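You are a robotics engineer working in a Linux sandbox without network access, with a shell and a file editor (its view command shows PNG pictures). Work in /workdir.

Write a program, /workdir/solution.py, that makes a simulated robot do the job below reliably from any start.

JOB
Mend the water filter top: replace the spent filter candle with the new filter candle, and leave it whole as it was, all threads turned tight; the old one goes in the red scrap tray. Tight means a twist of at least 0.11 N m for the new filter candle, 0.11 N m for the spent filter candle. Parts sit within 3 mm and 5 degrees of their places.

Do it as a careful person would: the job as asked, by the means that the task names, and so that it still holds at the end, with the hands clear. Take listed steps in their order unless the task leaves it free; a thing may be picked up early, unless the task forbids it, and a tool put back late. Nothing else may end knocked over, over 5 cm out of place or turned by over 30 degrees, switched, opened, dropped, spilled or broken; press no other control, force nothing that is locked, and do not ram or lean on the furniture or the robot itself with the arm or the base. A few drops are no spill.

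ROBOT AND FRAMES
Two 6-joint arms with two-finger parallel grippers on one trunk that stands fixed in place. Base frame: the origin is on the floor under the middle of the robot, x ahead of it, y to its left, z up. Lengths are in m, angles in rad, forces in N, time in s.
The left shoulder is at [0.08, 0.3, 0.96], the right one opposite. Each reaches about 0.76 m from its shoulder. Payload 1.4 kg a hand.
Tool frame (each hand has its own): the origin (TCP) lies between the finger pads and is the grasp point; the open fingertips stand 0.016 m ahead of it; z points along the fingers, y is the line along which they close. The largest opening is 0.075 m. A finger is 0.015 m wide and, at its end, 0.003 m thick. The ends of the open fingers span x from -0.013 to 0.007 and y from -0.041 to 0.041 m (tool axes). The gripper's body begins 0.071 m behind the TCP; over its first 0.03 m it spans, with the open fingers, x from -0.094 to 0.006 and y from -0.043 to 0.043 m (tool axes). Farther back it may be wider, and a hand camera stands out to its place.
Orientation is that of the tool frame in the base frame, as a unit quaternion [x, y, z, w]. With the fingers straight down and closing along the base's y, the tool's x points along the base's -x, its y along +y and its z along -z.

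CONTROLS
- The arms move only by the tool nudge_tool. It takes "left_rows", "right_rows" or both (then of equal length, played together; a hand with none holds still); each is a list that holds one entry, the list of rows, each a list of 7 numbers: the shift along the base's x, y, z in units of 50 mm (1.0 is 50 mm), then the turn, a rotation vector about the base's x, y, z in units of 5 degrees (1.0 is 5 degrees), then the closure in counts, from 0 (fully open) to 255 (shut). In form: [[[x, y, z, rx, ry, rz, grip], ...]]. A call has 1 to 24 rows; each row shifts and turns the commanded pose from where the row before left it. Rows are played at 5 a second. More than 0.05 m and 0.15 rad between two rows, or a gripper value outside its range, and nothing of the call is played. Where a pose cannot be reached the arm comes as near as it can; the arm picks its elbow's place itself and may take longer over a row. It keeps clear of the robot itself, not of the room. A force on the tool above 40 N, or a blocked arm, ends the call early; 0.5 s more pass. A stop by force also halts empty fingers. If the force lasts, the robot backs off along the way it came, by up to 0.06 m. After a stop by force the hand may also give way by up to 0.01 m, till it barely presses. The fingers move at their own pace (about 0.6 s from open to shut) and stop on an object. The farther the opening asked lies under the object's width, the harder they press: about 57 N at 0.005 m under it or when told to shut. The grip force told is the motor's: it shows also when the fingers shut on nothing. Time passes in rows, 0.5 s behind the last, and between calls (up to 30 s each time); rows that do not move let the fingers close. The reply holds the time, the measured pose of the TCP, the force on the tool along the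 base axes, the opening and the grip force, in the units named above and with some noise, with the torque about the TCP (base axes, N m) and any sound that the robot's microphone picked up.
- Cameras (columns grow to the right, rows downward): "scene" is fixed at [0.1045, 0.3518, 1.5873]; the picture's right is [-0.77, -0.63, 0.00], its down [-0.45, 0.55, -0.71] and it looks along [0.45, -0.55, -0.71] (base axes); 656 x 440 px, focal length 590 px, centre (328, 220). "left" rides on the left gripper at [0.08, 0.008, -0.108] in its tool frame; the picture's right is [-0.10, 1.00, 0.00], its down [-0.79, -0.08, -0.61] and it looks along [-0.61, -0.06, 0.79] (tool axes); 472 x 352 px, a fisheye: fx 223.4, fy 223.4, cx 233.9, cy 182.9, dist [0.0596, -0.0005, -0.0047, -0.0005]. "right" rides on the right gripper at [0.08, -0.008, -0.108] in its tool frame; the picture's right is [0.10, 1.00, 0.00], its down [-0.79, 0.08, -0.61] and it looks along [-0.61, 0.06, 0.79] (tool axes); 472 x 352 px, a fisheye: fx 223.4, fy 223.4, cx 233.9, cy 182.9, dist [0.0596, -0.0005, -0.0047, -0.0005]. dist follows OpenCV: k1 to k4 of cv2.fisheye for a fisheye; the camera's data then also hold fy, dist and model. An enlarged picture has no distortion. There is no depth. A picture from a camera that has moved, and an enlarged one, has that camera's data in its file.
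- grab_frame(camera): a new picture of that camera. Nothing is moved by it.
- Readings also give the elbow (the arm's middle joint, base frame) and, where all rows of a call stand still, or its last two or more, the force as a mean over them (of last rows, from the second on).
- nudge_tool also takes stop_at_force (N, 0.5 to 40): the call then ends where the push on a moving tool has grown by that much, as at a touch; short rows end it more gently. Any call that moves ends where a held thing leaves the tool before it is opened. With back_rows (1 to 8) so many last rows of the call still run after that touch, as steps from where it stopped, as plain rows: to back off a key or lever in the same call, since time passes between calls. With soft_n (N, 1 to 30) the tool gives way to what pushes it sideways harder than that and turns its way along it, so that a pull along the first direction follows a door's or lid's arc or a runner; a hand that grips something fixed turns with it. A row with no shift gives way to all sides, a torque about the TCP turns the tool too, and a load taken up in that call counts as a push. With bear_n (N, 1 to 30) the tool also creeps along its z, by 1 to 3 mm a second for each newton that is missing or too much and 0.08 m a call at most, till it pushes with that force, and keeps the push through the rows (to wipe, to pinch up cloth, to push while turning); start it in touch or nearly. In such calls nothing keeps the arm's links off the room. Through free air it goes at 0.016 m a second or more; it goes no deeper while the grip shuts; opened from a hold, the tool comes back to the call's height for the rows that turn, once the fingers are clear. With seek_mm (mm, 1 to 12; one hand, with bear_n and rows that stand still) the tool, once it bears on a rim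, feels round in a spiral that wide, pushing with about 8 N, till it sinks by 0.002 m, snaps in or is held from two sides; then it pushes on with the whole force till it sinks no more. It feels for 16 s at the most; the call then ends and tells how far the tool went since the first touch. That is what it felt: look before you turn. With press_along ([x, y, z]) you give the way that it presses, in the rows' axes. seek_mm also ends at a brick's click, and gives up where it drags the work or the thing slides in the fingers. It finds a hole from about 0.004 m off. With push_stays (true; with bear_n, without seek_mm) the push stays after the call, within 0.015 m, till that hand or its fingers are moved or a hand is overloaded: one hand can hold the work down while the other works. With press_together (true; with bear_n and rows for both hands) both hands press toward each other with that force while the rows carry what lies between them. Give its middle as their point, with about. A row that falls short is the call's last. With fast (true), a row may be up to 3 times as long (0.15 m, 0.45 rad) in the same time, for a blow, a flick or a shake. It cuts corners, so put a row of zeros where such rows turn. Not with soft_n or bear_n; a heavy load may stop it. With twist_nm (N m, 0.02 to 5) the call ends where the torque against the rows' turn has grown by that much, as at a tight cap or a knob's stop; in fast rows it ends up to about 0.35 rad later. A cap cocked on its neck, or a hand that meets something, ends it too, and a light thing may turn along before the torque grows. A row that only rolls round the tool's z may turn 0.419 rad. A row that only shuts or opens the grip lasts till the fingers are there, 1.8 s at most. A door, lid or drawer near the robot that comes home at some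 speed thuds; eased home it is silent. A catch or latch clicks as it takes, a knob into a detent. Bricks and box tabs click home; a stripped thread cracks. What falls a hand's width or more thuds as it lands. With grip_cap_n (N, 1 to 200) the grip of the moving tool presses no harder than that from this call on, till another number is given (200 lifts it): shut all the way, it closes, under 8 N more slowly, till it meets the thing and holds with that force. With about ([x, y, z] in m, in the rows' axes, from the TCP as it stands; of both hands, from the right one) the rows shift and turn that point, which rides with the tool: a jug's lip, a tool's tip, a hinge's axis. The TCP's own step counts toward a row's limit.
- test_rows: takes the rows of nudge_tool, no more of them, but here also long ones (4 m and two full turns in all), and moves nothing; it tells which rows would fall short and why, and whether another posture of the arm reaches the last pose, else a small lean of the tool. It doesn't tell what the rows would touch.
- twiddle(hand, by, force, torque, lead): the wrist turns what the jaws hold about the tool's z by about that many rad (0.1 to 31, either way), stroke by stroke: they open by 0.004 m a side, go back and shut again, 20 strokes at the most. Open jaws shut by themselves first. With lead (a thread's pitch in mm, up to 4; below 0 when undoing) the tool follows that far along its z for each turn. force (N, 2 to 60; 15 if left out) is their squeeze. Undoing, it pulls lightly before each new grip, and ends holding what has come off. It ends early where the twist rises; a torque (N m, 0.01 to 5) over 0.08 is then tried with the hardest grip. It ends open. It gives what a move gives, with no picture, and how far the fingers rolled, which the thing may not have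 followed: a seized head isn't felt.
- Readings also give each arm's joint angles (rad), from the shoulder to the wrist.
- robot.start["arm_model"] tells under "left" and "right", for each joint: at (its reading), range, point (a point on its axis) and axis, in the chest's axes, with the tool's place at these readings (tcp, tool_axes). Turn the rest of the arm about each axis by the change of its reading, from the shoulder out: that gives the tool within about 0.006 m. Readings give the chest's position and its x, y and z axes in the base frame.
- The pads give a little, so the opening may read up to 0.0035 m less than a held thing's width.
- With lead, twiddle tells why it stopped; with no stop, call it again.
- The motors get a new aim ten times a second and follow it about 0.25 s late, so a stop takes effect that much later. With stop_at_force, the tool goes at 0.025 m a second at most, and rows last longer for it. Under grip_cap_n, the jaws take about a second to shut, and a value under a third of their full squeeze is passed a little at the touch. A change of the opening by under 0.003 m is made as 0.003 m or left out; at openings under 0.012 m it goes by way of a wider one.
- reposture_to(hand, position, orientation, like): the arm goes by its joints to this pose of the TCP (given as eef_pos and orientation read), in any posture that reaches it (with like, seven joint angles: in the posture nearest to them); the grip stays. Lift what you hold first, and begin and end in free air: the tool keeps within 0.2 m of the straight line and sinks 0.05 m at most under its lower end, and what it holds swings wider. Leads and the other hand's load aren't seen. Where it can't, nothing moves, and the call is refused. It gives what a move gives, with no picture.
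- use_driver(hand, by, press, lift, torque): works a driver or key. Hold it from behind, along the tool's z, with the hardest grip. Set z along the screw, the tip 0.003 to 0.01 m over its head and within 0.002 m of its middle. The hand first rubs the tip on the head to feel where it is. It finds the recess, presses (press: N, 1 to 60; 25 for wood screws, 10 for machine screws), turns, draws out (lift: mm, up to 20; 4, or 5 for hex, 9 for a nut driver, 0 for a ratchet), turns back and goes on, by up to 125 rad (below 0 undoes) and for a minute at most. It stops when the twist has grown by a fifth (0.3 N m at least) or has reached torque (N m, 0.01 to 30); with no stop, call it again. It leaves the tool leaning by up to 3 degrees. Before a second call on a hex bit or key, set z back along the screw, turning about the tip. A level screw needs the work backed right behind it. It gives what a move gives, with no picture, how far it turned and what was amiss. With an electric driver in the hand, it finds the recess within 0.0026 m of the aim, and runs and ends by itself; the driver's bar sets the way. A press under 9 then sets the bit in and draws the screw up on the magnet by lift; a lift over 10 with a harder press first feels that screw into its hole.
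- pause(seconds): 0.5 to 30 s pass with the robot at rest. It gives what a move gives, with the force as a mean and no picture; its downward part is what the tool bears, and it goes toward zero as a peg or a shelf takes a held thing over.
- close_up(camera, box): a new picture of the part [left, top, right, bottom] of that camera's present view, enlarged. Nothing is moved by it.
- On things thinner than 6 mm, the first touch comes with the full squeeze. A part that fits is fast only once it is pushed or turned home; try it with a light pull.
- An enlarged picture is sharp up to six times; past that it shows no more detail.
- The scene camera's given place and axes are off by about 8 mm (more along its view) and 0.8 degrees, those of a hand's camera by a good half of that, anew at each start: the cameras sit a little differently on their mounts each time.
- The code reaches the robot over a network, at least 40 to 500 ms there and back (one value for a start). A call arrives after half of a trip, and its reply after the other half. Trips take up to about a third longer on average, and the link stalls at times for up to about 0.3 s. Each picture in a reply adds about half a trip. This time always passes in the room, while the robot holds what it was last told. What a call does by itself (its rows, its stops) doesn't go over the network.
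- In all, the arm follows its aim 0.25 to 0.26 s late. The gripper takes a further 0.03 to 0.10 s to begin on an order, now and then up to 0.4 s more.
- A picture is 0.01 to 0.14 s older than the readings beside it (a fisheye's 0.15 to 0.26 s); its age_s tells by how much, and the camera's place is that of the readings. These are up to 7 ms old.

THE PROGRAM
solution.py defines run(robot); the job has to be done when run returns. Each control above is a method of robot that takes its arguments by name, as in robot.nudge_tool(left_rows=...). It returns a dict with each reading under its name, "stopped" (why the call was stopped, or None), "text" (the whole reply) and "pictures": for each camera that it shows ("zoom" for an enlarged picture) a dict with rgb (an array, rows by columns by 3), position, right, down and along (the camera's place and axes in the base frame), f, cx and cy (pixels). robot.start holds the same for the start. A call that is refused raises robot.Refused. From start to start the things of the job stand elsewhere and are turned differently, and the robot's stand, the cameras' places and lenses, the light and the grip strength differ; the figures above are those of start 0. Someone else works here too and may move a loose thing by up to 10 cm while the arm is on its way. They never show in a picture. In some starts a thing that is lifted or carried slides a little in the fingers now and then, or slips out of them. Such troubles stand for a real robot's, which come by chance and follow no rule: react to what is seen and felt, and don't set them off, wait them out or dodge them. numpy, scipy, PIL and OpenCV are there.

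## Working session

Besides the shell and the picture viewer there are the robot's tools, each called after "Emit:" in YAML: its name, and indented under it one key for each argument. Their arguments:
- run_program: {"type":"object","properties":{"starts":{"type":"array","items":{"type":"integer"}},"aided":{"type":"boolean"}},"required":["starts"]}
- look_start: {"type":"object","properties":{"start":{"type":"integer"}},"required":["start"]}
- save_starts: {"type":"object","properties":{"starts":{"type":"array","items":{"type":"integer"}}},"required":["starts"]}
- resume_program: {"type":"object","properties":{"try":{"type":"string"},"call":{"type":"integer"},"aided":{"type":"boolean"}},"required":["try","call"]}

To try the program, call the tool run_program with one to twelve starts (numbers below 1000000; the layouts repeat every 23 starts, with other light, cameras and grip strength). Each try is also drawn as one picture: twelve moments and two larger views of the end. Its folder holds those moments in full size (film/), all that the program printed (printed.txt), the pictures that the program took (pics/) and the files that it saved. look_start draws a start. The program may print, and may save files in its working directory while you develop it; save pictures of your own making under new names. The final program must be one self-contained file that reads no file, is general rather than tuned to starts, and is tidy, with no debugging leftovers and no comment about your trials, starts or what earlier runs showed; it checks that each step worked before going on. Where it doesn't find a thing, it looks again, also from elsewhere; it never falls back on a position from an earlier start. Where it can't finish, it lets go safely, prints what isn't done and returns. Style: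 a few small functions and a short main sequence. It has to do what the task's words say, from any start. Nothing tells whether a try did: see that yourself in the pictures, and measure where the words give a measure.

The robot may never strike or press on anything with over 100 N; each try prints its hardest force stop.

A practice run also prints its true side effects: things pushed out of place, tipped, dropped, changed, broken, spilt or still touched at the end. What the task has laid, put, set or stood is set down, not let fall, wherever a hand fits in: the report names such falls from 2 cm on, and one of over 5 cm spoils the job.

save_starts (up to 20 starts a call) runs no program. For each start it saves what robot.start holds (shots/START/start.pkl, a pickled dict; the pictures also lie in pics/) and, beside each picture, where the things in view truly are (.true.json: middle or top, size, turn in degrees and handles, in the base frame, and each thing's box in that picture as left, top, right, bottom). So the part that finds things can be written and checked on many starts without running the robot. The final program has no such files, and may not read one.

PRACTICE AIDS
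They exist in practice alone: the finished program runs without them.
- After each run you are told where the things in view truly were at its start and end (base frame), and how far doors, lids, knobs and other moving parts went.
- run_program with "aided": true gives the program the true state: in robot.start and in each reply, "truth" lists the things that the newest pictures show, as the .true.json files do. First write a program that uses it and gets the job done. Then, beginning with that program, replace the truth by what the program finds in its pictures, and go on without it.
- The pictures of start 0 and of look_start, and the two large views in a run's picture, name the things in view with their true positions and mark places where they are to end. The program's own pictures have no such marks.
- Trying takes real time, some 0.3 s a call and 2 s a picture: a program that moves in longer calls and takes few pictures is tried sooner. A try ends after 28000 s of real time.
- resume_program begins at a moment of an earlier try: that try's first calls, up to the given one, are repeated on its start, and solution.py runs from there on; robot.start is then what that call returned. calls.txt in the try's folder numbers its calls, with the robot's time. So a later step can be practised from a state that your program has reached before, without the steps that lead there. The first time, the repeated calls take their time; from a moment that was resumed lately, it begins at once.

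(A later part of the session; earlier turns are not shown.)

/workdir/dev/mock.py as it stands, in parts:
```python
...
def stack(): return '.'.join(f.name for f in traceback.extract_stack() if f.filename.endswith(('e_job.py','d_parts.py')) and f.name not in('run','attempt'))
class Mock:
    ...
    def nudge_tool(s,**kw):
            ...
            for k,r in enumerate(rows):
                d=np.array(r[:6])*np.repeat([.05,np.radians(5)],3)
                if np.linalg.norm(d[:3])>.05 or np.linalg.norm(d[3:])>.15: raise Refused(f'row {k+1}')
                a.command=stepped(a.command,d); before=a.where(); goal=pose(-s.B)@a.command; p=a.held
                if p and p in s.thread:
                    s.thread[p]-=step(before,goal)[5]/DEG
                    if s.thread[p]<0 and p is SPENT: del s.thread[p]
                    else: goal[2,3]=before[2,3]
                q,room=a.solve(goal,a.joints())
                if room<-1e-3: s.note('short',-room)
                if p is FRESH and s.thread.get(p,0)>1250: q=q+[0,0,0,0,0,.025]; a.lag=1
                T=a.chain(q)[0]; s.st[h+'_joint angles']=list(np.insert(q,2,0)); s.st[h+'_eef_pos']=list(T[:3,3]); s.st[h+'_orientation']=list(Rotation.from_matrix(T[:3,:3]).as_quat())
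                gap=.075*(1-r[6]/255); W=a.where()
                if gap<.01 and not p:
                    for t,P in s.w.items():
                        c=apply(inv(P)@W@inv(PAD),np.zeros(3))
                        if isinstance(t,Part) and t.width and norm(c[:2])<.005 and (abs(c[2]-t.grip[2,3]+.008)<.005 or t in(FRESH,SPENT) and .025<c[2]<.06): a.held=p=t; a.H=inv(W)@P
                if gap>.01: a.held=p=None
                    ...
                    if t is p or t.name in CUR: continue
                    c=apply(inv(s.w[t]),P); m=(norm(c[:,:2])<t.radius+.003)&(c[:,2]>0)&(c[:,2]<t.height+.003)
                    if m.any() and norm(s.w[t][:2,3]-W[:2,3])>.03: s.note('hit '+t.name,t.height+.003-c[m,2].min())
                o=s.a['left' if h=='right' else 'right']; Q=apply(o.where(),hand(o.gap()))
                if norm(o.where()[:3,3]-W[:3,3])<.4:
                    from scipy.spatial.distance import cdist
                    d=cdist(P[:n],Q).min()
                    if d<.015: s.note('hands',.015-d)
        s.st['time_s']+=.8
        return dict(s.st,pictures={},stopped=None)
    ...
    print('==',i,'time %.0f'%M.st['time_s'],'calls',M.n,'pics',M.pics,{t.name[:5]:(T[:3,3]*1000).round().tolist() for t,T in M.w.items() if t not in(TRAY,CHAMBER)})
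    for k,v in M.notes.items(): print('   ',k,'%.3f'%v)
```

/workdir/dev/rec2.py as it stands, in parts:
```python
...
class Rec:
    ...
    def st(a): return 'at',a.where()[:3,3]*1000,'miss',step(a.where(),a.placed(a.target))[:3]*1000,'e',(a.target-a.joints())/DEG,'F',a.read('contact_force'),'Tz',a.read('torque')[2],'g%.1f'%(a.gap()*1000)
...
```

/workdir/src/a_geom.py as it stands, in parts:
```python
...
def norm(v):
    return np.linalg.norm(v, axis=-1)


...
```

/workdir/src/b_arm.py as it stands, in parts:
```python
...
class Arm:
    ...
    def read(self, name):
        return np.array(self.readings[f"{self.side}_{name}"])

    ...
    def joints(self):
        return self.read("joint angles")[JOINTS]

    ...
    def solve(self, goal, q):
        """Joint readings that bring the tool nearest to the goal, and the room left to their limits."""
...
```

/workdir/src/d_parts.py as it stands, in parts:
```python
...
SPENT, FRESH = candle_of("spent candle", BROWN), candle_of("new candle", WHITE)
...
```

```bash
cd /workdir && python3 - <<'E'
s=open('dev/mock.py').read()
s=s.replace('''                q,room=a.solve(goal,a.joints())
''','''                elif p:
                    c=goal@a.H; low=p.seat+.006*(p is FRESH) if norm(c[:2,3]-[0,-.2])<.02 else -.012*(abs(c[1,3])>.44)
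                    if c[2,2]>.8 and c[2,3]<low: goal[2,3]+=low-c[2,3]
                q,room=a.solve(goal,a.joints())
''')
s=s.replace("s.st['time_s']+=.8","s.st['time_s']+=.8; k=stack().split('.')[0]; s.tm[k]=s.tm.get(k,0)+s.st['time_s']-s.t1; s.t1=s.st['time_s']").replace("s.n=0;","s.n=0; s.tm={}; s.t1=0;")
s=s.replace("    for k,v in M.notes","    if i==0: print({k:round(v) for k,v in M.tm.items()})\n    for k,v in M.notes")
open('dev/mock.py','w').write(s)
E
(python3 dev/mock.py 0 1 2 3 4 > tmp/m1.txt 2>&1 & python3 dev/mock.py 5 6 7 8 9 10 > tmp/m2.txt 2>&1; wait; cat tmp/m1.txt tmp/m2.txt)
```

```text
== 0 time 537 calls 239 pics 69 {'new c': [0.0, -199.0, 20.0], 'lid': [0.0, -200.0, 117.0], 'strai': [-0.0, -200.0, 105.0], 'candl': [0.0, -200.0, 10.0], 'spent': [-3.0, -8.0, 0.0]}
{'calibrate': 26, 'survey': 10, 'park': 63, 'unscrew': 122, 'scrap': 13, 'travel': 3, 'fetch': 39, 'hand_over': 23, 'screw_in': 167, 'refit': 70}
== 1 time 541 calls 239 pics 69 {'new c': [-0.0, -199.0, 20.0], 'lid': [0.0, -200.0, 117.0], 'strai': [-0.0, -200.0, 105.0], 'candl': [-0.0, -200.0, 10.0], 'spent': [29.0, 84.0, 0.0]}
== 2 time 543 calls 240 pics 70 {'new c': [-0.0, -199.0, 20.0], 'lid': [0.0, -200.0, 117.0], 'strai': [-0.0, -200.0, 105.0], 'candl': [-0.0, -200.0, 10.0], 'spent': [-62.0, 134.0, 0.0]}
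== 3 time 512 calls 226 pics 66 {'new c': [0.0, -199.0, 20.0], 'lid': [0.0, -200.0, 117.0], 'strai': [-0.0, -200.0, 105.0], 'candl': [0.0, -200.0, 10.0], 'spent': [-33.0, 82.0, 0.0]}
== 4 time 506 calls 224 pics 64 {'new c': [0.0, -199.0, 20.0], 'lid': [0.0, -200.0, 117.0], 'strai': [-0.0, -200.0, 105.0], 'candl': [0.0, -200.0, 10.0], 'spent': [12.0, 57.0, 0.0]}
== 5 time 515 calls 226 pics 66 {'new c': [0.0, -199.0, 20.0], 'lid': [0.0, -200.0, 117.0], 'strai': [-0.0, -200.0, 105.0], 'candl': [-0.0, -200.0, 10.0], 'spent': [-77.0, 137.0, 0.0]}
== 6 time 511 calls 226 pics 66 {'new c': [0.0, -199.0, 20.0], 'lid': [0.0, -200.0, 117.0], 'strai': [-0.0, -200.0, 105.0], 'candl': [0.0, -200.0, 10.0], 'spent': [62.0, 16.0, 0.0]}
== 7 time 513 calls 225 pics 65 {'new c': [-0.0, -199.0, 20.0], 'lid': [0.0, -200.0, 117.0], 'strai': [-0.0, -200.0, 105.0], 'candl': [-0.0, -200.0, 10.0], 'spent': [44.0, 57.0, 0.0]}
== 8 time 534 calls 237 pics 68 {'new c': [0.0, -199.0, 20.0], 'lid': [0.0, -200.0, 117.0], 'strai': [-0.0, -200.0, 105.0], 'candl': [-0.0, -200.0, 10.0], 'spent': [8.0, -8.0, 0.0]}
== 9 time 540 calls 239 pics 69 {'new c': [0.0, -199.0, 20.0], 'lid': [0.0, -200.0, 117.0], 'strai': [-0.0, -200.0, 105.0], 'candl': [0.0, -200.0, 10.0], 'spent': [-59.0, 122.0, 0.0]}
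== 10 time 552 calls 248 pics 70 {'new c': [-0.0, -199.0, 20.0], 'lid': [0.0, -200.0, 117.0], 'strai': [-0.0, -200.0, 105.0], 'candl': [0.0, -200.0, 10.0], 'spent': [61.0, 138.0, 2.0]}
```

Emit:
run_program:
  starts: [0,3,7]
  aided: true

```text
start 0: the program ran to its end; ended at 757 s after 621 calls; force stops 0; side effects: none; picture: runs/011_start0/film.png
truly, at the start (base frame, m): chamber lid middle [0.547, -0.31, 0.889], turned -90.0 degrees; new filter candle middle [0.505, 0.145, 0.774], turned 13.0 degrees; red scrap tray top [0.532, -0.123, 0.751], turned 66.0 degrees; filter chamber middle [0.547, -0.31, 0.808], turned -90.0 degrees; scrap tray middle [0.532, -0.123, 0.762], turned -24.0 degrees; filter work board middle [0.547, -0.11, 0.748], turned -90.0 degrees
truly, at the end (base frame, m): candle cage middle [0.544, -0.303, 0.804], turned -93.0 degrees; strainer dish middle [0.427, -0.457, 0.757], turned -108.0 degrees; carbon cartridge middle [0.427, -0.458, 0.766], turned -107.0 degrees; chamber lid middle [0.396, -0.65, 0.76], turned -134.0 degrees; new filter candle middle [0.543, -0.304, 0.795], turned -180.0 degrees; spent filter candle middle [0.539, -0.117, 0.785], turned -69.0 degrees; red scrap tray top [0.533, -0.123, 0.751], turned 66.0 degrees; filter chamber middle [0.543, -0.304, 0.808], turned -21.0 degrees; scrap tray middle [0.533, -0.123, 0.762], turned -24.0 degrees; filter work board middle [0.547, -0.11, 0.748], turned -90.0 degrees; washing basket middle [0.62, 0.505, 0.78], turned 0.0 degrees; green school t-shirt middle [0.623, 0.511, 0.769], its own corners (two of the hem, then the upper outer ends) [[0.636, 0.478, 0.745], [0.64, 0.504, 0.74], [0.708, 0.569, 0.74], [0.521, 0.484, 0.74]], the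 middle of its top edge [0.605, 0.555, 0.741], 22% lying open; leaflet middle [0.83, -0.104, 0.868], turned -90.0 degrees
refit: the candle cage does not sit right
refit: the candle cage does not sit right
refit: the candle cage does not sit right
Not done: the candle cage does not sit right
calls 622 pictures 98 time 757.2 real 2078

start 3: the program crashed; ended at 463 s after 329 calls; force stops 0; side effects: none; picture: runs/011_start3/film.png
truly, at the start (base frame, m): chamber lid middle [0.547, -0.36, 0.889], turned -90.0 degrees; new filter candle middle [0.507, 0.055, 0.774], turned -102.0 degrees; red scrap tray top [0.502, -0.084, 0.751], turned -89.0 degrees; filter chamber middle [0.547, -0.36, 0.808], turned -90.0 degrees; scrap tray middle [0.502, -0.084, 0.762], turned -179.0 degrees; filter work board middle [0.547, -0.16, 0.748], turned -90.0 degrees; washing basket middle [0.62, 0.455, 0.78], turned 0.0 degrees; green school t-shirt middle [0.623, 0.461, 0.769], its own corners (two of the hem, then the upper outer ends) [[0.636, 0.428, 0.745], [0.64, 0.454, 0.74], [0.708, 0.519, 0.74], [0.521, 0.434, 0.74]], the middle of its top edge [0.605, 0.505, 0.741], 22% lying open
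truly, at the end (base frame, m): candle cage middle [0.412, -0.357, 0.794], turned -93.0 degrees; strainer dish middle [0.418, -0.499, 0.757], turned -112.0 degrees; carbon cartridge middle [0.417, -0.499, 0.766], turned -112.0 degrees; chamber lid middle [0.399, -0.696, 0.76], turned -129.0 degrees; new filter candle middle [0.535, -0.356, 0.796], turned 14.0 degrees; spent filter candle middle [0.509, -0.078, 0.785], turned -76.0 degrees; red scrap tray top [0.502, -0.084, 0.751], turned -89.0 degrees; filter chamber middle [0.535, -0.356, 0.808], turned -4.0 degrees; filter work board middle [0.547, -0.16, 0.748], turned -90.0 degrees; scrap tray middle [0.502, -0.084, 0.762], turned -179.0 degrees; washing basket middle [0.62, 0.455, 0.78], turned 0.0 degrees; green school t-shirt middle [0.623, 0.461, 0.769], its own corners (two of the hem, then the upper outer ends) [[0.636, 0.428, 0.745], [0.64, 0.454, 0.74], [0.708, 0.519, 0.74], [0.521, 0.434, 0.74]], the middle of its top edge [0.605, 0.505, 0.741], 22% lying open; leaflet middle [0.828, -0.16, 0.868], turned -90.0 degrees
screw_in: the new candle is not where it was
calls 330 pictures 51 time 462.9 real 1323
Traceback (most recent call last):
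  File "solution.py", line 995, in run
    try: _run(rec)
         ~~~~^^^^^
  File "solution.py", line 933, in run
    attempt(screw_in, right, places)
    ~~~~~~~^^^^^^^^^^^^^^^^^^^^^^^^^
  File "solution.py", line 910, in attempt
    return task(arm, *arguments)
  File "solution.py", line 867, in screw_in
    axis = line_up(arm, places)[:3, 3] + 0.006 * UP
           ~~~~~~~^^^^^^^^^^^^^
  File "solution.py", line 854, in line_up
    for height in (0.09, part.entry) if part.radius < 0.05 else (part.entry + 0.015,):
                                        ^^^^^^^^^^^
AttributeError: 'NoneType' object has no attribute 'radius'

start 7: the program crashed; ended at 327 s after 194 calls; force stops 0; side effects: none; picture: runs/011_start7/film.png
truly, at the start (base frame, m): chamber lid middle [0.397, -0.26, 0.889], turned -90.0 degrees; new filter candle middle [0.408, 0.266, 0.774], turned -18.0 degrees; red scrap tray top [0.431, -0.011, 0.751], turned -139.0 degrees; filter chamber middle [0.397, -0.26, 0.808], turned -90.0 degrees; washing basket middle [0.47, 0.555, 0.78], turned 0.0 degrees; green school t-shirt middle [0.473, 0.561, 0.769], its own corners (two of the hem, then the upper outer ends) [[0.486, 0.528, 0.745], [0.49, 0.554, 0.74], [0.558, 0.619, 0.74], [0.371, 0.534, 0.74]], the middle of its top edge [0.455, 0.605, 0.741], 22% lying open; filter work board middle [0.397, -0.06, 0.748], turned -90.0 degrees; scrap tray middle [0.431, -0.011, 0.762], turned 131.0 degrees
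truly, at the end (base frame, m): candle cage middle [0.325, -0.158, 0.794], turned -65.0 degrees; strainer dish middle [0.356, -0.439, 0.757], turned -127.0 degrees; carbon cartridge middle [0.356, -0.438, 0.766], turned -124.0 degrees; chamber lid middle [0.251, -0.605, 0.76], turned -157.0 degrees; new filter candle middle [0.408, 0.266, 0.774], turned -18.0 degrees; spent filter candle middle [0.442, -0.002, 0.785], turned -59.0 degrees; red scrap tray top [0.433, -0.009, 0.751], turned -139.0 degrees; scrap tray middle [0.433, -0.009, 0.762], turned 131.0 degrees; filter work board middle [0.397, -0.06, 0.748], turned -90.0 degrees; leaflet middle [0.678, -0.06, 0.868], turned -90.0 degrees; filter chamber middle [0.393, -0.26, 0.808], turned -89.0 degrees; washing basket middle [0.47, 0.555, 0.78], turned 0.0 degrees; green school t-shirt middle [0.473, 0.561, 0.769], its own corners (two of the hem, then the upper outer ends) [[0.486, 0.528, 0.745], [0.49, 0.554, 0.74], [0.558, 0.619, 0.74], [0.371, 0.534, 0.74]], the middle of its top edge [0.455, 0.605, 0.741], 22% lying open
scrap: the spent candle is not in the tray
calls 195 pictures 33 time 326.1 real 893
Traceback (most recent call last):
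  File "solution.py", line 995, in run
    try: _run(rec)
         ~~~~^^^^^
  File "solution.py", line 927, in run
    attempt(scrap, right, places)
    ~~~~~~~^^^^^^^^^^^^^^^^^^^^^^
  File "solution.py", line 910, in attempt
    return task(arm, *arguments)
  File "solution.py", line 807, in scrap
    put(arm, goal)
    ~~~^^^^^^^^^^^
  File "solution.py", line 684, in put
    travel(arm, raised(goal, arm.load.entry + 0.005) @ arm.hold, within=0.004)
                             ^^^^^^^^^^^^^^
AttributeError: 'NoneType' object has no attribute 'entry'
```

```bash
cd /workdir && cat > dev/d.sh <<'E'
# d.sh RUN from to
awk -v a=$2 -v b=$3 '$1>=a && $1<=b' /workdir/runs/$1/dev.txt | sed -E 's/ +/ /g; s/\[ /[/g; s/ \]/]/g; s/\. / /g; s/\.\]/]/g; s/-0 /0 /g' | cut -c1-${4:-230}
E
bash dev/d.sh 011_start0 0 345
```

```text
2 1 calibrate right True [75 -3.9 -106]
7 5 calibrate right True [-0.6 0 0 -3.6 0.9 2.5] [-567 105.1 -745.2]
10 10 calibrate right True [0.7 -0.5 -0.1 -2.7 1.1 3.6] [-561.5 103 -746.3]
13 15 calibrate right True [1.1 -0.9 0 -2.4 1.2 3.9] [-558.9 101.9 -747.2]
16 20 survey.find SEE scrap t 0.29 [0.5 28.5 13.4] tilt [3.7 1.2] T[-15 -13 15] y-24 t0 
16 20 survey.find SEE scrap t 0.91 [-13.9 -9.6 6] tilt [-0.8 1] T[-15 -13 15] y-24 t0 
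19 24 survey.find.find SEE scrap t 0.89 [-16.3 -11.3 10] tilt [-0.3 1.2] T[-15 -13 15] y-24 t0 
22 27 survey.find SEE lid 0.86 [2.4 -199.1 140.5] tilt [0.6 -0.4] T[0 -200 142] y-90 t0 
25 29 park.take.find SEE lid 0.91 [2 -197.7 139.5] tilt [0.7 -0.5] T[0 -200 142] y-90 t0 
31 36 park.take.pick.travel MOVE short [-1.3 0.5 -1.6] [0.2 0.4 0.1] room 0.33 at [-1.6 -197.9 206.5] miss [-1.3 0.5 -1.6] e [0 0 0.2 0.1 -0.2 -0.1] F [2.2 0.5 1.1] Tz 0.0 g50.2
33 37 park.take.pick SEE lid 0.81 [2 -199.9 143] tilt [0.4 -0.6] T[0 -200 142] y-90 t0 
39 44 park.take.pick GRIP at [-3.6 -199.8 168.3] miss [1.1 -0.4 0] e [0 0.5 -0.7 0.2 -0.1 0.3] F [2.3 -0.5 1.2] Tz 0.03 g25.3 off [-1.1 0.4 -0]
43 49 park.put.check_hold SEE lid 0.90 [-139.5 -537.9 29.4] tilt [0.2 -0.2] T[-147 -532 25] y-134 t0 
45 52 park.put.lower PUSH at [-146.1 -535.9 41.3] miss [1.3 -0.2 -10.3] e [0 1.2 0.3 -1.7 -0.2 -0] F [-1.5 1.9 5.1] Tz -0.03 g25.3
50 57 park.find SEE lid 0.82 [-146.7 -545.1 12.2] tilt [1 -0.8] T[-151 -540 13] y-134 t0 
53 61 park.take.find SEE straine 0.78 [-3.3 -198.1 125.1] tilt [0.6 -0.5] T[-2 -200 115] y-90 t0 
59 66 park.take.pick SEE straine 0.76 [-1.3 -200 125.7] tilt [0.3 -0.5] T[-2 -200 115] y-90 t0 
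62 70 park.take.pick GRIP at [-4.6 -200.6 129.9] miss [-1.3 0.6 0.2] e [0 -0.5 0.8 -0.5 -0.2 0] F [-4.4 -0.1 0.9] Tz -0.03 g52.8 off [1.3 -0.6 -0.2]
67 76 park.put.check_hold SEE straine 0.73 [-119.3 -349.8 24.5] tilt [-1.1 0.2] T[-123 -347 15] y-108 t1 
71 80 park.put.lower PUSH at [-120.9 -349.5 30.5] miss [-2.3 0.7 -8] e [0 1.3 -0.1 -0.3 0.1 0.1] F [-1.1 0.1 4] Tz -0.03 g52.8
76 85 park.find SEE straine 0.71 [-120.6 -349.1 20.6] tilt [0.1 -0.6] T[-121 -347 10] y-108 t0 
79 88 park.take.find SEE candle 0.85 [-0.1 -198.6 62.3] tilt [-3 -0.3] T[0 -200 57] y-90 t0 
83 92 park.take.pick SEE candle 0.80 [0.5 -198 61.5] tilt [-1.4 -0.5] T[0 -200 57] y-90 t0 
86 96 park.take.pick GRIP at [-4.9 -197.5 111.2] miss [-0.4 -0.9 0.5] e [-0.1 0 -0.1 0.3 -0.1 -0] F [1.2 -0.8 0.2] Tz 0.0 g21.1 off [0.4 0.9 -0.6]
90 101 park.put.check_hold SEE candle 0.82 [-141.4 -199.5 76.6] tilt [1.8 0.8] T[-141 -198 75] y-90 t2 
93 104 park.put.lower PUSH at [-139.2 -199.5 97.7] miss [-5.6 -0.8 -8.3] e [-0.2 1 0.6 -0.2 0.1 0.1] F [-1.2 -0.2 6.5] Tz 0.0 g20.8
98 109 park.find SEE candle 0.88 [-136.9 -207.1 51.5] tilt [0.2 -0.4] T[-133 -206 47] y-89 t0 
101 112 unscrew.find SEE spent c 0.75 [0.7 -197.5 48.7] tilt [2.5 -0.3] T[0 -200 48] y-90 t0 T[0 -200 61] y-90 t0
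105 116 unscrew SEE spent c 0.71 [0.9 -198.2 50.7] tilt [1.4 -0.3] T[0 -200 48] y-90 t0 T[0 -200 61] y-90 t0
107 118 unscrew GRIP at [-3.8 -200.2 75.2] miss [-0.1 2.3 1.2] e [0.2 0.2 -0.6 0.7 -0.2 0.3] F [-2.7 -0.1 1.1] Tz 0.02 g52.5 off [0.1 -2.3 -1.2]
108 122 unscrew.twist PUSH 10 at [0.1 -204.7 75] miss [2.3 2.8 0.2] e [0 -0.2 0.4 -0.7 -1 -0.3] F [-5.5 -0.2 9.4] Tz -0.06 g52.2
109 123 unscrew.regrip PUSH at [0.2 -205.9 76.7] miss [-0.8 0.2 -1.7] e [-0.3 -0.4 1.2 -0.8 -0.9 -0.3] F [6.5 0.1 1.6] Tz -0.02 g52.2
113 130 unscrew.regrip SEE spent c 0.71 [1.9 -199.2 52.2] tilt [-0.2 -0.5] T[0 -199 48] y-1 t0 T[0 -199 61] y-90 t0
115 133 unscrew.regrip GRIP at [1.7 -194.9 77.9] miss [0.3 0.1 -0] e [-0.1 -0.1 0.2 -0.2 0 0] F [-3.7 -0.2 0.3] Tz 0.05 g52.2 off [0.1 -0.3 0]
116 138 unscrew.twist PUSH 2 at [1.8 -204.7 79.3] miss [0.5 1.9 -1.4] e [-0.1 0 0.4 -0.5 -0.7 -0.4] F [-3.6 1.4 0.9] Tz -0.06 g52.2
117 139 unscrew.regrip PUSH at [1.9 -205 79.7] miss [-0.4 -0.5 -0.4] e [-0.3 -0.2 0.5 -0.4 -0.6 -0.3] F [0 0.4 -1.7] Tz -0.04 g52.2
121 146 unscrew.regrip SEE spent c 0.70 [3 -199.6 53] tilt [-0.6 -1] T[1 -199 49] y180 t0 T[1 -199 61] y-90 t0
123 149 unscrew.regrip GRIP at [3 -195.2 78.8] miss [0.4 0.2 -0.1] e [0 0 0.2 -0.2 0.1 -0.1] F [-2.6 -0.9 0] Tz -0.02 g52.2 off [0.2 -0.4 0.1]
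124 154 unscrew.twist PUSH 2 at [3 -204.3 80.1] miss [0.8 1.5 -1.3] e [0 0 0.3 -0.5 -0.7 -0.3] F [-6.5 0.7 0.7] Tz -0.05 g52.2
125 155 unscrew.comes_off PUSH at [0.9 -203.2 82.5] miss [2.9 0.4 8.3] e [0 -0.8 -0.4 0 -0.2 0.1] F [-3.7 0.1 -5.1] Tz -0.03 g52.2
126 156 unscrew.regrip PUSH at [-0.7 -202.7 80.8] miss [0.4 -0.6 1.8] e [-0.1 -0.4 0.4 -0.5 0 0.1] F [2.4 0.8 -0.8] Tz 0.0 g52.2
130 164 unscrew.regrip SEE spent c 0.69 [0.2 -197.8 53.7] tilt [-0.9 -1.3] T[-2 -197 50] y0 t0 T[-2 -197 61] y-90 t0
132 166 unscrew.regrip GRIP at [0.2 -193.7 79.5] miss [0.5 0.7 -0.1] e [0.1 0 0 -0.2 0.1 0] F [-5.6 -0.9 -0.2] Tz 0.03 g52.2 off [0.7 -0.5 0.1]
133 172 unscrew.twist PUSH 2 at [0.2 -202.1 80.3] miss [1.1 1.7 -0.9] e [-0.1 0.1 0 -0.4 -0.9 -0.1] F [-5.2 0.5 2.3] Tz -0.03 g52.2
134 173 unscrew.comes_off PUSH at [-2.8 -200.8 83.3] miss [4 0.5 8.1] e [0 -0.8 -0.3 -0.2 -0.1 0] F [-5 0 -6.5] Tz 0.0 g52.2
135 174 unscrew.regrip PUSH at [-4 -199.8 81.3] miss [-0.1 -1 2.1] e [-0.1 -0.9 1.2 -0.8 0.2 0] F [0.9 0.5 1.1] Tz 0.0 g52.2
139 181 unscrew.regrip SEE spent c 0.72 [-2.9 -195.3 54.6] tilt [-0.8 -1.2] T[-4 -195 51] y-180 t0 T[-4 -195 61] y-90 t0
141 184 unscrew.regrip GRIP at [-2.6 -190.2 80.9] miss [0.1 -0.4 -0.6] e [0 -0.3 0.8 -0.7 0.1 0.1] F [-5.8 -0.7 0.9] Tz -0.04 g52.2 off [-0.4 -0.1 0.6]
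142 189 unscrew.twist PUSH 2 at [-2.8 -200.9 81.5] miss [0.5 1.9 -0.6] e [0.1 -0.1 0.3 -0.5 -0.3 0] F [-7.8 0.1 2] Tz -0.07 g52.2
143 190 unscrew.comes_off PUSH at [-3.4 -198.8 83.7] miss [1.1 -0.2 9.2] e [-0.1 -1.2 0.2 0.1 -0.3 0.1] F [-4.5 -0.1 -6.4] Tz -0.03 g52.2
144 191 unscrew.regrip PUSH at [-3.4 -200.3 82.8] miss [-0.8 1.1 0.9] e [0.1 -0.5 0.9 -0.6 -0.2 0] F [1.8 0.2 0.8] Tz -0.01 g52.2
148 198 unscrew.regrip SEE spent c 0.72 [-2 -195.3 55.8] tilt [-0.6 -0.7] T[-4 -195 52] y0 t0 T[-4 -195 61] y-90 t0
150 201 unscrew.regrip GRIP at [-1.9 -190.2 82.4] miss [0.2 -0.7 -0.9] e [-0.1 -0.1 0.5 -0.6 -0.1 0.1] F [-5.3 0.3 0.7] Tz 0.03 g52.2 off [-0.7 -0.2 0.9]
151 206 unscrew.twist PUSH 2 at [-2.2 -201.3 83.4] miss [0.8 1.7 -1] e [0.1 0.1 0.1 -0.4 -0.5 -0.2] F [-5 0.1 0.5] Tz -0.02 g52.2
152 207 unscrew.comes_off PUSH at [-5.1 -201 85.6] miss [3.6 1.5 8.9] e [0.1 -0.3 -1.2 0.6 -0.3 -0] F [-2.8 0.1 -5.7] Tz -0.02 g52.2
153 208 unscrew.regrip PUSH at [-6.6 -201.1 83.6] miss [0.5 -0.1 1.9] e [-0.1 -0.3 0.3 -0.3 -0.2 -0.1] F [-0.2 0.7 0.5] Tz 0.02 g52.2
157 216 unscrew.regrip SEE spent c 0.66 [-5.8 -195.2 56.4] tilt [-0.6 -0.6] T[-7 -195 53] y-179 t0 T[-7 -195 61] y-90 t0
159 218 unscrew.regrip GRIP at [-5.8 -190.5 80.3] miss [0.4 -0.3 1.9] e [0 -0.1 -0.2 0.1 -0.2 -0.2] F [3.4 -0.9 2.9] Tz -0.03 g52.2 off [-0.3 -0.4 -1.9]
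160 224 unscrew.twist PUSH 2 at [-5.9 -199.8 80.8] miss [1 0.6 -0.5] e [0 0 0.1 -0.3 -0.1 -0.2] F [-2.7 0.5 1.2] Tz -0.04 g52.2
161 224 unscrew.comes_off PUSH at [-7.2 -198.3 88.3] miss [2.3 -0.8 4] e [0 -0.4 0 -0.4 0.3 0.1] F [3 0.2 -1.4] Tz -0.02 g52.2
165 231 scrap.find SEE scrap t 0.93 [-12.6 -7.9 9.6] tilt [0.3 -1.2] T[-15 -13 15] y-24 t0 
170 236 scrap.put.check_hold SEE spent c 0.70 [-13 -8 60.5] tilt [-22.8 -9.3] T[-12 -11 57] y-68 t22 
173 240 scrap.put.lower PUSH at [-18.8 -9.9 62.2] miss [-3.9 -1.9 -9.5] e [-0.1 1.1 -0.2 0.7 -0.1 -0.1] F [-0.9 -0.7 1] Tz -0.03 g52.2
178 245 scrap.find SEE spent c 0.60 [-5.9 -5.2 36.2] tilt [-19.7 -6.3] T[-8 -7 38] y-69 t22 
181 248 calibrate left True [79.2 5 -103]
186 253 calibrate left True [-0.3 0 0 -3.2 0.2 -2.3] [-568.6 112 -748.9]
189 258 calibrate left True [-0.4 -0.1 0 -2.8 -0.3 -2.7] [-565.6 109.8 -746.8]
192 263 calibrate left True [-0.7 -0.3 0 -2.6 -0.5 -3] [-565.4 106.4 -748.1]
195 268 fetch.find SEE new can 0.34 [-34 262.9 39.5] tilt az178 el-1 T[-42 255 27] y13 t95 
195 268 fetch.find SEE new can 0.93 [-43.2 255.9 26.1] tilt az89 el-3 T[-42 255 27] y13 t95 
198 274 fetch.find.find SEE new can 0.91 [-44.6 255.1 25.6] tilt az89 el-3 T[-42 255 27] y13 t95 
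204 282 fetch.pick SEE new can 0.74 [-47.5 254.1 26.3] tilt az88 el-4 T[-42 255 27] y13 t95 
207 286 fetch.pick GRIP at [-48.5 251.4 31.1] miss [0.8 0.4 2.5] e [-0.1 -0.1 -0.4 0.4 0 0] F [-0.5 0.8 1.5] Tz 0.0 g51.5 off [2.5 0.8 -0.3]
213 295 hand_over.check_hold SEE new can 0.60 [-144.5 83.4 208] tilt az-89 el49 T[-139 88 203] y131 t42 
219 302 hand_over.pick SEE new can 0.59 [-143.7 89.5 208] tilt az-85 el47 T[-139 88 204] y131 t42 
221 305 hand_over.pick GRIP at [-147.2 71.2 225.4] miss [1.3 0 1] e [0 0 -0.1 -0.1 0.2 -0.1] F [-1.3 -1.7 0.5] Tz 0.0 g50.6 off [-1.4 -0.3 -0.8]
228 316 screw_in.find SEE chamber 0.67 [-5.4 -192.3 61.6] tilt [0.6 -0.3] T[-7 -195 61] y-90 t0 
232 320 screw_in.line_up.check_hold SEE new can 0.71 [-8 -192.3 140.6] tilt [-6.3 0.2] T[-7 -191 136] y111 t1 T[-7 -195 61] y-90 t0
232 320 screw_in.line_up SEE chamber 0.71 [-6.2 -195.2 62.5] tilt [0.8 -0.2] T[-7 -195 61] y-90 t0 
236 324 screw_in.line_up.check_hold SEE new can 0.56 [-6.5 -195.8 63.3] tilt [-1.5 -0.3] T[-6 -194 58] y110 t6 T[-7 -195 61] y-90 t0
236 324 screw_in.line_up SEE chamber 0.49 [-5.2 -196.8 62.8] tilt [-0.4 -1.2] T[-7 -195 61] y-90 t0 
241 329 screw_in.lower MOVE short [-2.6 -0.4 0.9] [0 0.4 0.1] room 0.25 at [-1.1 -194.9 94.2] miss [-2.6 -0.4 0.9] e [0 -0.1 0.2 0.4 0.1 -0.1] F [-1.4 -0.2 -2.3] Tz 0.03 g49.9
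242 330 screw_in.lower PUSH at [-3.3 -195 85.5] miss [-0.4 -0.3 -12.4] e [-0.1 1.4 0 -0.8 -0.2 -0] F [1.3 -0.5 7.2] Tz 0.01 g49.9
247 335 screw_in.lower MOVE short [1 -1.2 2.2] [-0.1 -0.6 -0.1] room 0.24 at [-2.7 -194.1 92.8] miss [1 -1.2 2.2] e [-0.1 -0.9 1.1 -1 0.1 -0] F [-2.6 0.3 -1.8] Tz -0.02 g49.9
248 337 screw_in.lower PUSH at [-3.5 -194.4 85.8] miss [1.8 -0.9 -12.7] e [-0.1 1.3 0.6 -1.7 0.1 -0] F [3.7 -0.4 1.9] Tz 0.0 g49.9
254 343 screw_in.lower PUSH at [-6.6 -195 84.7] miss [0.9 -0.4 -11.7] e [-0.2 1.1 0.7 -1.5 -0.2 -0] F [1.8 -0.3 5.6] Tz 0.02 g49.9
260 350 screw_in.lower PUSH at [-3.2 -192.8 84.6] miss [-0.5 -0.6 -11.5] e [-0.1 1.2 0.5 -1 0.1 0.1] F [2.3 -0.6 6.7] Tz 0.01 g49.9
266 356 screw_in.lower PUSH at [-3.7 -196 83.7] miss [0 -1.4 -10.7] e [-0.1 0.7 1.1 -1.5 0 -0.3] F [1.2 1.4 3.9] Tz -0.03 g49.6
267 359 screw_in.twist PUSH 2 at [-5.1 -195.5 83.6] miss [0.2 1.1 -3.6] e [0.3 0.2 0.5 -0.5 0.4 -1.4] F [5.2 -0.2 2.6] Tz -0.32 g49.6
268 365 screw_in.twist PUSH 5 at [-4 -195.5 82.2] miss [-0.6 -1 -2.2] e [0 -0.4 1.1 -0.9 0.1 0.4] F [-0.2 0.4 3.6] Tz 0.04 g49.6
269 366 screw_in.regrip PUSH at [-3.5 -193.5 82.8] miss [-0.8 -1.9 -0.5] e [-0.2 -0.3 0.8 -0.4 0.2 0.3] F [0.5 0.3 -2.4] Tz 0.03 g49.6
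274 374 screw_in.regrip SEE new can 0.55 [-5.1 -196.2 56.3] tilt [-0.2 0.1] T[-5 -194 53] y22 t0 T[-5 -194 61] y-4 t0
276 376 screw_in.regrip GRIP at [-5 -199.8 81.8] miss [0 -0.4 0.2] e [-0.1 0.3 -0.7 0.5 0 -0.1] F [0.8 1.2 0.9] Tz -0.05 g49.6 off [0.5 0 -0.2]
278 383 screw_in.twist PUSH 5 at [-4.5 -192.1 80.3] miss [-0.5 -0.6 1.5] e [-0.1 0.1 -0.6 0.7 0 0.4] F [-3.3 -0.3 3.5] Tz 0.03 g49.6
279 384 screw_in.regrip PUSH at [-3.9 -191.6 80.7] miss [-0.3 -0.5 -0.5] e [0 0.1 0.1 0 0 0.2] F [-4.5 -0.1 -1] Tz 0.06 g49.6
284 392 screw_in.regrip SEE new can 0.52 [-5.1 -195.9 55.1] tilt [-0.3 -0] T[-5 -194 52] y-158 t0 T[-5 -194 61] y-4 t0
286 395 screw_in.regrip GRIP at [-4.7 -199.5 81.5] miss [-0.2 -0.4 -0.6] e [0 0.5 -0.7 0.5 0 -0] F [0.8 0.5 0.3] Tz -0.03 g49.6 off [0.4 -0.2 0.6]
288 401 screw_in.twist PUSH 5 at [-3.9 -191.2 79.6] miss [-1.2 -1.1 1.8] e [-0.1 -0.1 -0.1 0.4 0 -0.2] F [-4.2 0.3 2.4] Tz 0.05 g49.6
289 402 screw_in.regrip PUSH at [-3.5 -190.9 80.2] miss [-0.2 -0.4 -0.6] e [-0.1 0.2 -0.2 0.1 0 -0.2] F [-4.7 -0.5 0.1] Tz 0.01 g49.6
293 409 screw_in.regrip SEE new can 0.50 [-4.8 -196.1 53.8] tilt [-1 0.1] T[-5 -195 51] y22 t0 T[-5 -195 61] y-5 t0
299 416 screw_in.regrip GRIP at [-4.6 -200.7 79.7] miss [0.4 0.6 -0.2] e [0.1 0.2 -0.3 0 0 0.1] F [0.5 1.4 0.1] Tz 0.01 g49.6 off [-0.6 0.4 0.2]
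301 422 screw_in.twist PUSH 5 at [-3.5 -190.5 78.2] miss [-0.4 -1.1 1.6] e [-0.1 -0.1 -0.2 0.2 -0.1 -0.1] F [-3.9 0.3 2.8] Tz 0.04 g49.6
302 423 screw_in.regrip PUSH at [-3.1 -189.6 78.5] miss [-0.5 -1.1 -0.3] e [-0.1 0.1 0.1 -0.1 0 -0.1] F [-5.4 -0.6 -0.1] Tz -0.07 g49.6
306 430 screw_in.regrip SEE new can 0.50 [-5.1 -195.9 52.2] tilt [-1.6 0.2] T[-5 -194 50] y-158 t0 T[-5 -194 61] y-5 t0
308 433 screw_in.regrip GRIP at [-4.6 -199.6 77.6] miss [0.6 -0.4 0.3] e [0 -0.1 0.1 -0.4 -0.1 0.2] F [0.1 -0.2 0.6] Tz -0.02 g49.9 off [0.4 0.6 -0.3]
309 438 screw_in.twist PUSH 5 at [-3.5 -191 76.1] miss [0 -1.5 1.5] e [-0.2 -0.1 -0.1 0.1 0 -0.1] F [-7.4 -0.1 4.9] Tz 0.02 g49.9
310 439 screw_in.regrip PUSH at [-3.3 -190.9 76.6] miss [-0.3 -0.1 -0.5] e [0 0.1 -0.1 -0.1 0 -0] F [-2.2 0.2 3.2] Tz -0.03 g49.9
314 447 screw_in.regrip SEE new can 0.44 [-4.9 -195.8 51.3] tilt [-1.1 0.1] T[-5 -195 49] y22 t0 T[-5 -195 61] y-5 t0
316 449 screw_in.regrip GRIP at [-4.4 -199.6 76.5] miss [0.1 -0.3 0.5] e [0 0 -0.2 0.2 0 -0.1] F [-0.8 0.8 -0.3] Tz 0.04 g49.9 off [0.3 0.1 -0.5]
317 451 screw_in.twist PUSH 5 at [-5.7 -199.9 76] miss [0.2 0.5 0.5] e [0.1 0.1 -0.3 0.2 0 0.2] F [3.7 2 4.9] Tz 0.04 g49.9
318 452 screw_in.twist PUSH 5 at [-6.8 -197.5 75.5] miss [0.3 -1.2 1] e [-0.1 0.3 -0.5 0.4 0.2 0.4] F [1.4 -0.3 4.9] Tz 0.05 g49.9
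319 453 screw_in.twist PUSH 5 at [-7.6 -196.5 75.7] miss [0.3 -1.4 0.8] e [-0.1 0.4 -0.9 0.8 0.1 0.1] F [3.3 -0.4 4] Tz 0.03 g49.9
320 455 screw_in.twist PUSH 5 at [-7.9 -196 75.4] miss [0.2 -0.9 1.2] e [-0.2 0.2 -0.6 0.5 0.1 0.3] F [2.8 0.7 3.9] Tz 0.06 g49.9
321 456 screw_in.twist PUSH 5 at [-8 -194.3 75.2] miss [0.1 -1.5 1.3] e [-0.2 0.5 -1.1 1.1 0 0.1] F [0 -0.4 2.4] Tz 0.03 g49.9
322 457 screw_in.twist PUSH 5 at [-7.7 -193.3 74.9] miss [0 -1.3 1.6] e [-0.1 0.3 -0.8 0.8 0 0.3] F [0.4 0.7 5.9] Tz 0.04 g49.9
323 459 screw_in.twist PUSH 5 at [-6.9 -192.9 75] miss [-0.2 -0.7 1.5] e [-0.2 0.4 -1.1 1.2 -0.2 0.2] F [-2.6 1 5.3] Tz 0.08 g49.9
324 460 screw_in.twist PUSH 5 at [-5.8 -193.6 75.1] miss [-0.6 0.8 1.5] e [0 0.2 -0.7 0.7 -0.1 0.2] F [-3.6 0.2 3.6] Tz 0.05 g49.9
325 462 screw_in.twist PUSH 5 at [-5 -191.3 74.8] miss [-0.3 -1 1.7] e [-0.2 0.3 -0.8 0.9 -0.2 0.3] F [-1.9 0.6 3.9] Tz 0.08 g49.9
326 463 screw_in.twist PUSH 5 at [-3.9 -193.1 74.8] miss [-0.2 0.9 1.7] e [0 0.2 -0.7 0.8 -0.3 0.8] F [-4.6 1.1 4.2] Tz 0.15 g49.9
327 464 screw_in.regrip PUSH at [-3.3 -193.2 75.4] miss [-0.4 -0.2 -0.6] e [0 0.2 -0.3 0.2 -0.1 0.2] F [-1 0.7 0.6] Tz 0.11 g49.9
332 472 screw_in.regrip SEE new can 0.40 [-5.5 -194.9 50.5] tilt [-2.8 0.1] T[-4 -194 48] y-158 t0 T[-4 -194 61] y-5 t0
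334 475 screw_in.regrip GRIP at [-4.1 -198.7 76.4] miss [0.2 -0.2 -0.2] e [0 -0.2 0.4 -0.4 0 0.3] F [-1.5 -1.1 0.9] Tz -0.1 g49.6 off [0.2 0.2 0.2]
335 476 screw_in.twist PUSH 5 at [-5.6 -198.7 76.1] miss [0.4 0.3 0.4] e [0 0 -0.1 -0.3 0 1.8] F [2.8 -1.1 4.9] Tz 0.31 g49.6
336 477 screw_in.twist PUSH 5 at [-5.8 -198.4 76] miss [0.2 0.1 0.4] e [0 0 0 -0.4 0 1.7] F [4.1 -0.2 5] Tz 0.28 g49.6
337 478 screw_in PUSH at [-5.2 -198.2 76.1] miss [-0.2 -0.1 0.3] e [0 0.1 -0.3 0.2 -0.1 -0.2] F [-1.4 -0.6 1.2] Tz -0.04 g49.6
342 484 refit.find SEE chamber 0.60 [-4.7 -191.4 60] tilt [1.4 -0.2] T[-4 -194 61] y-21 t0 
345 487 refit.take.find SEE candle 0.93 [-136.6 -208 51] tilt [0.3 -0.7] T[-133 -206 47] y-89 t0 
```

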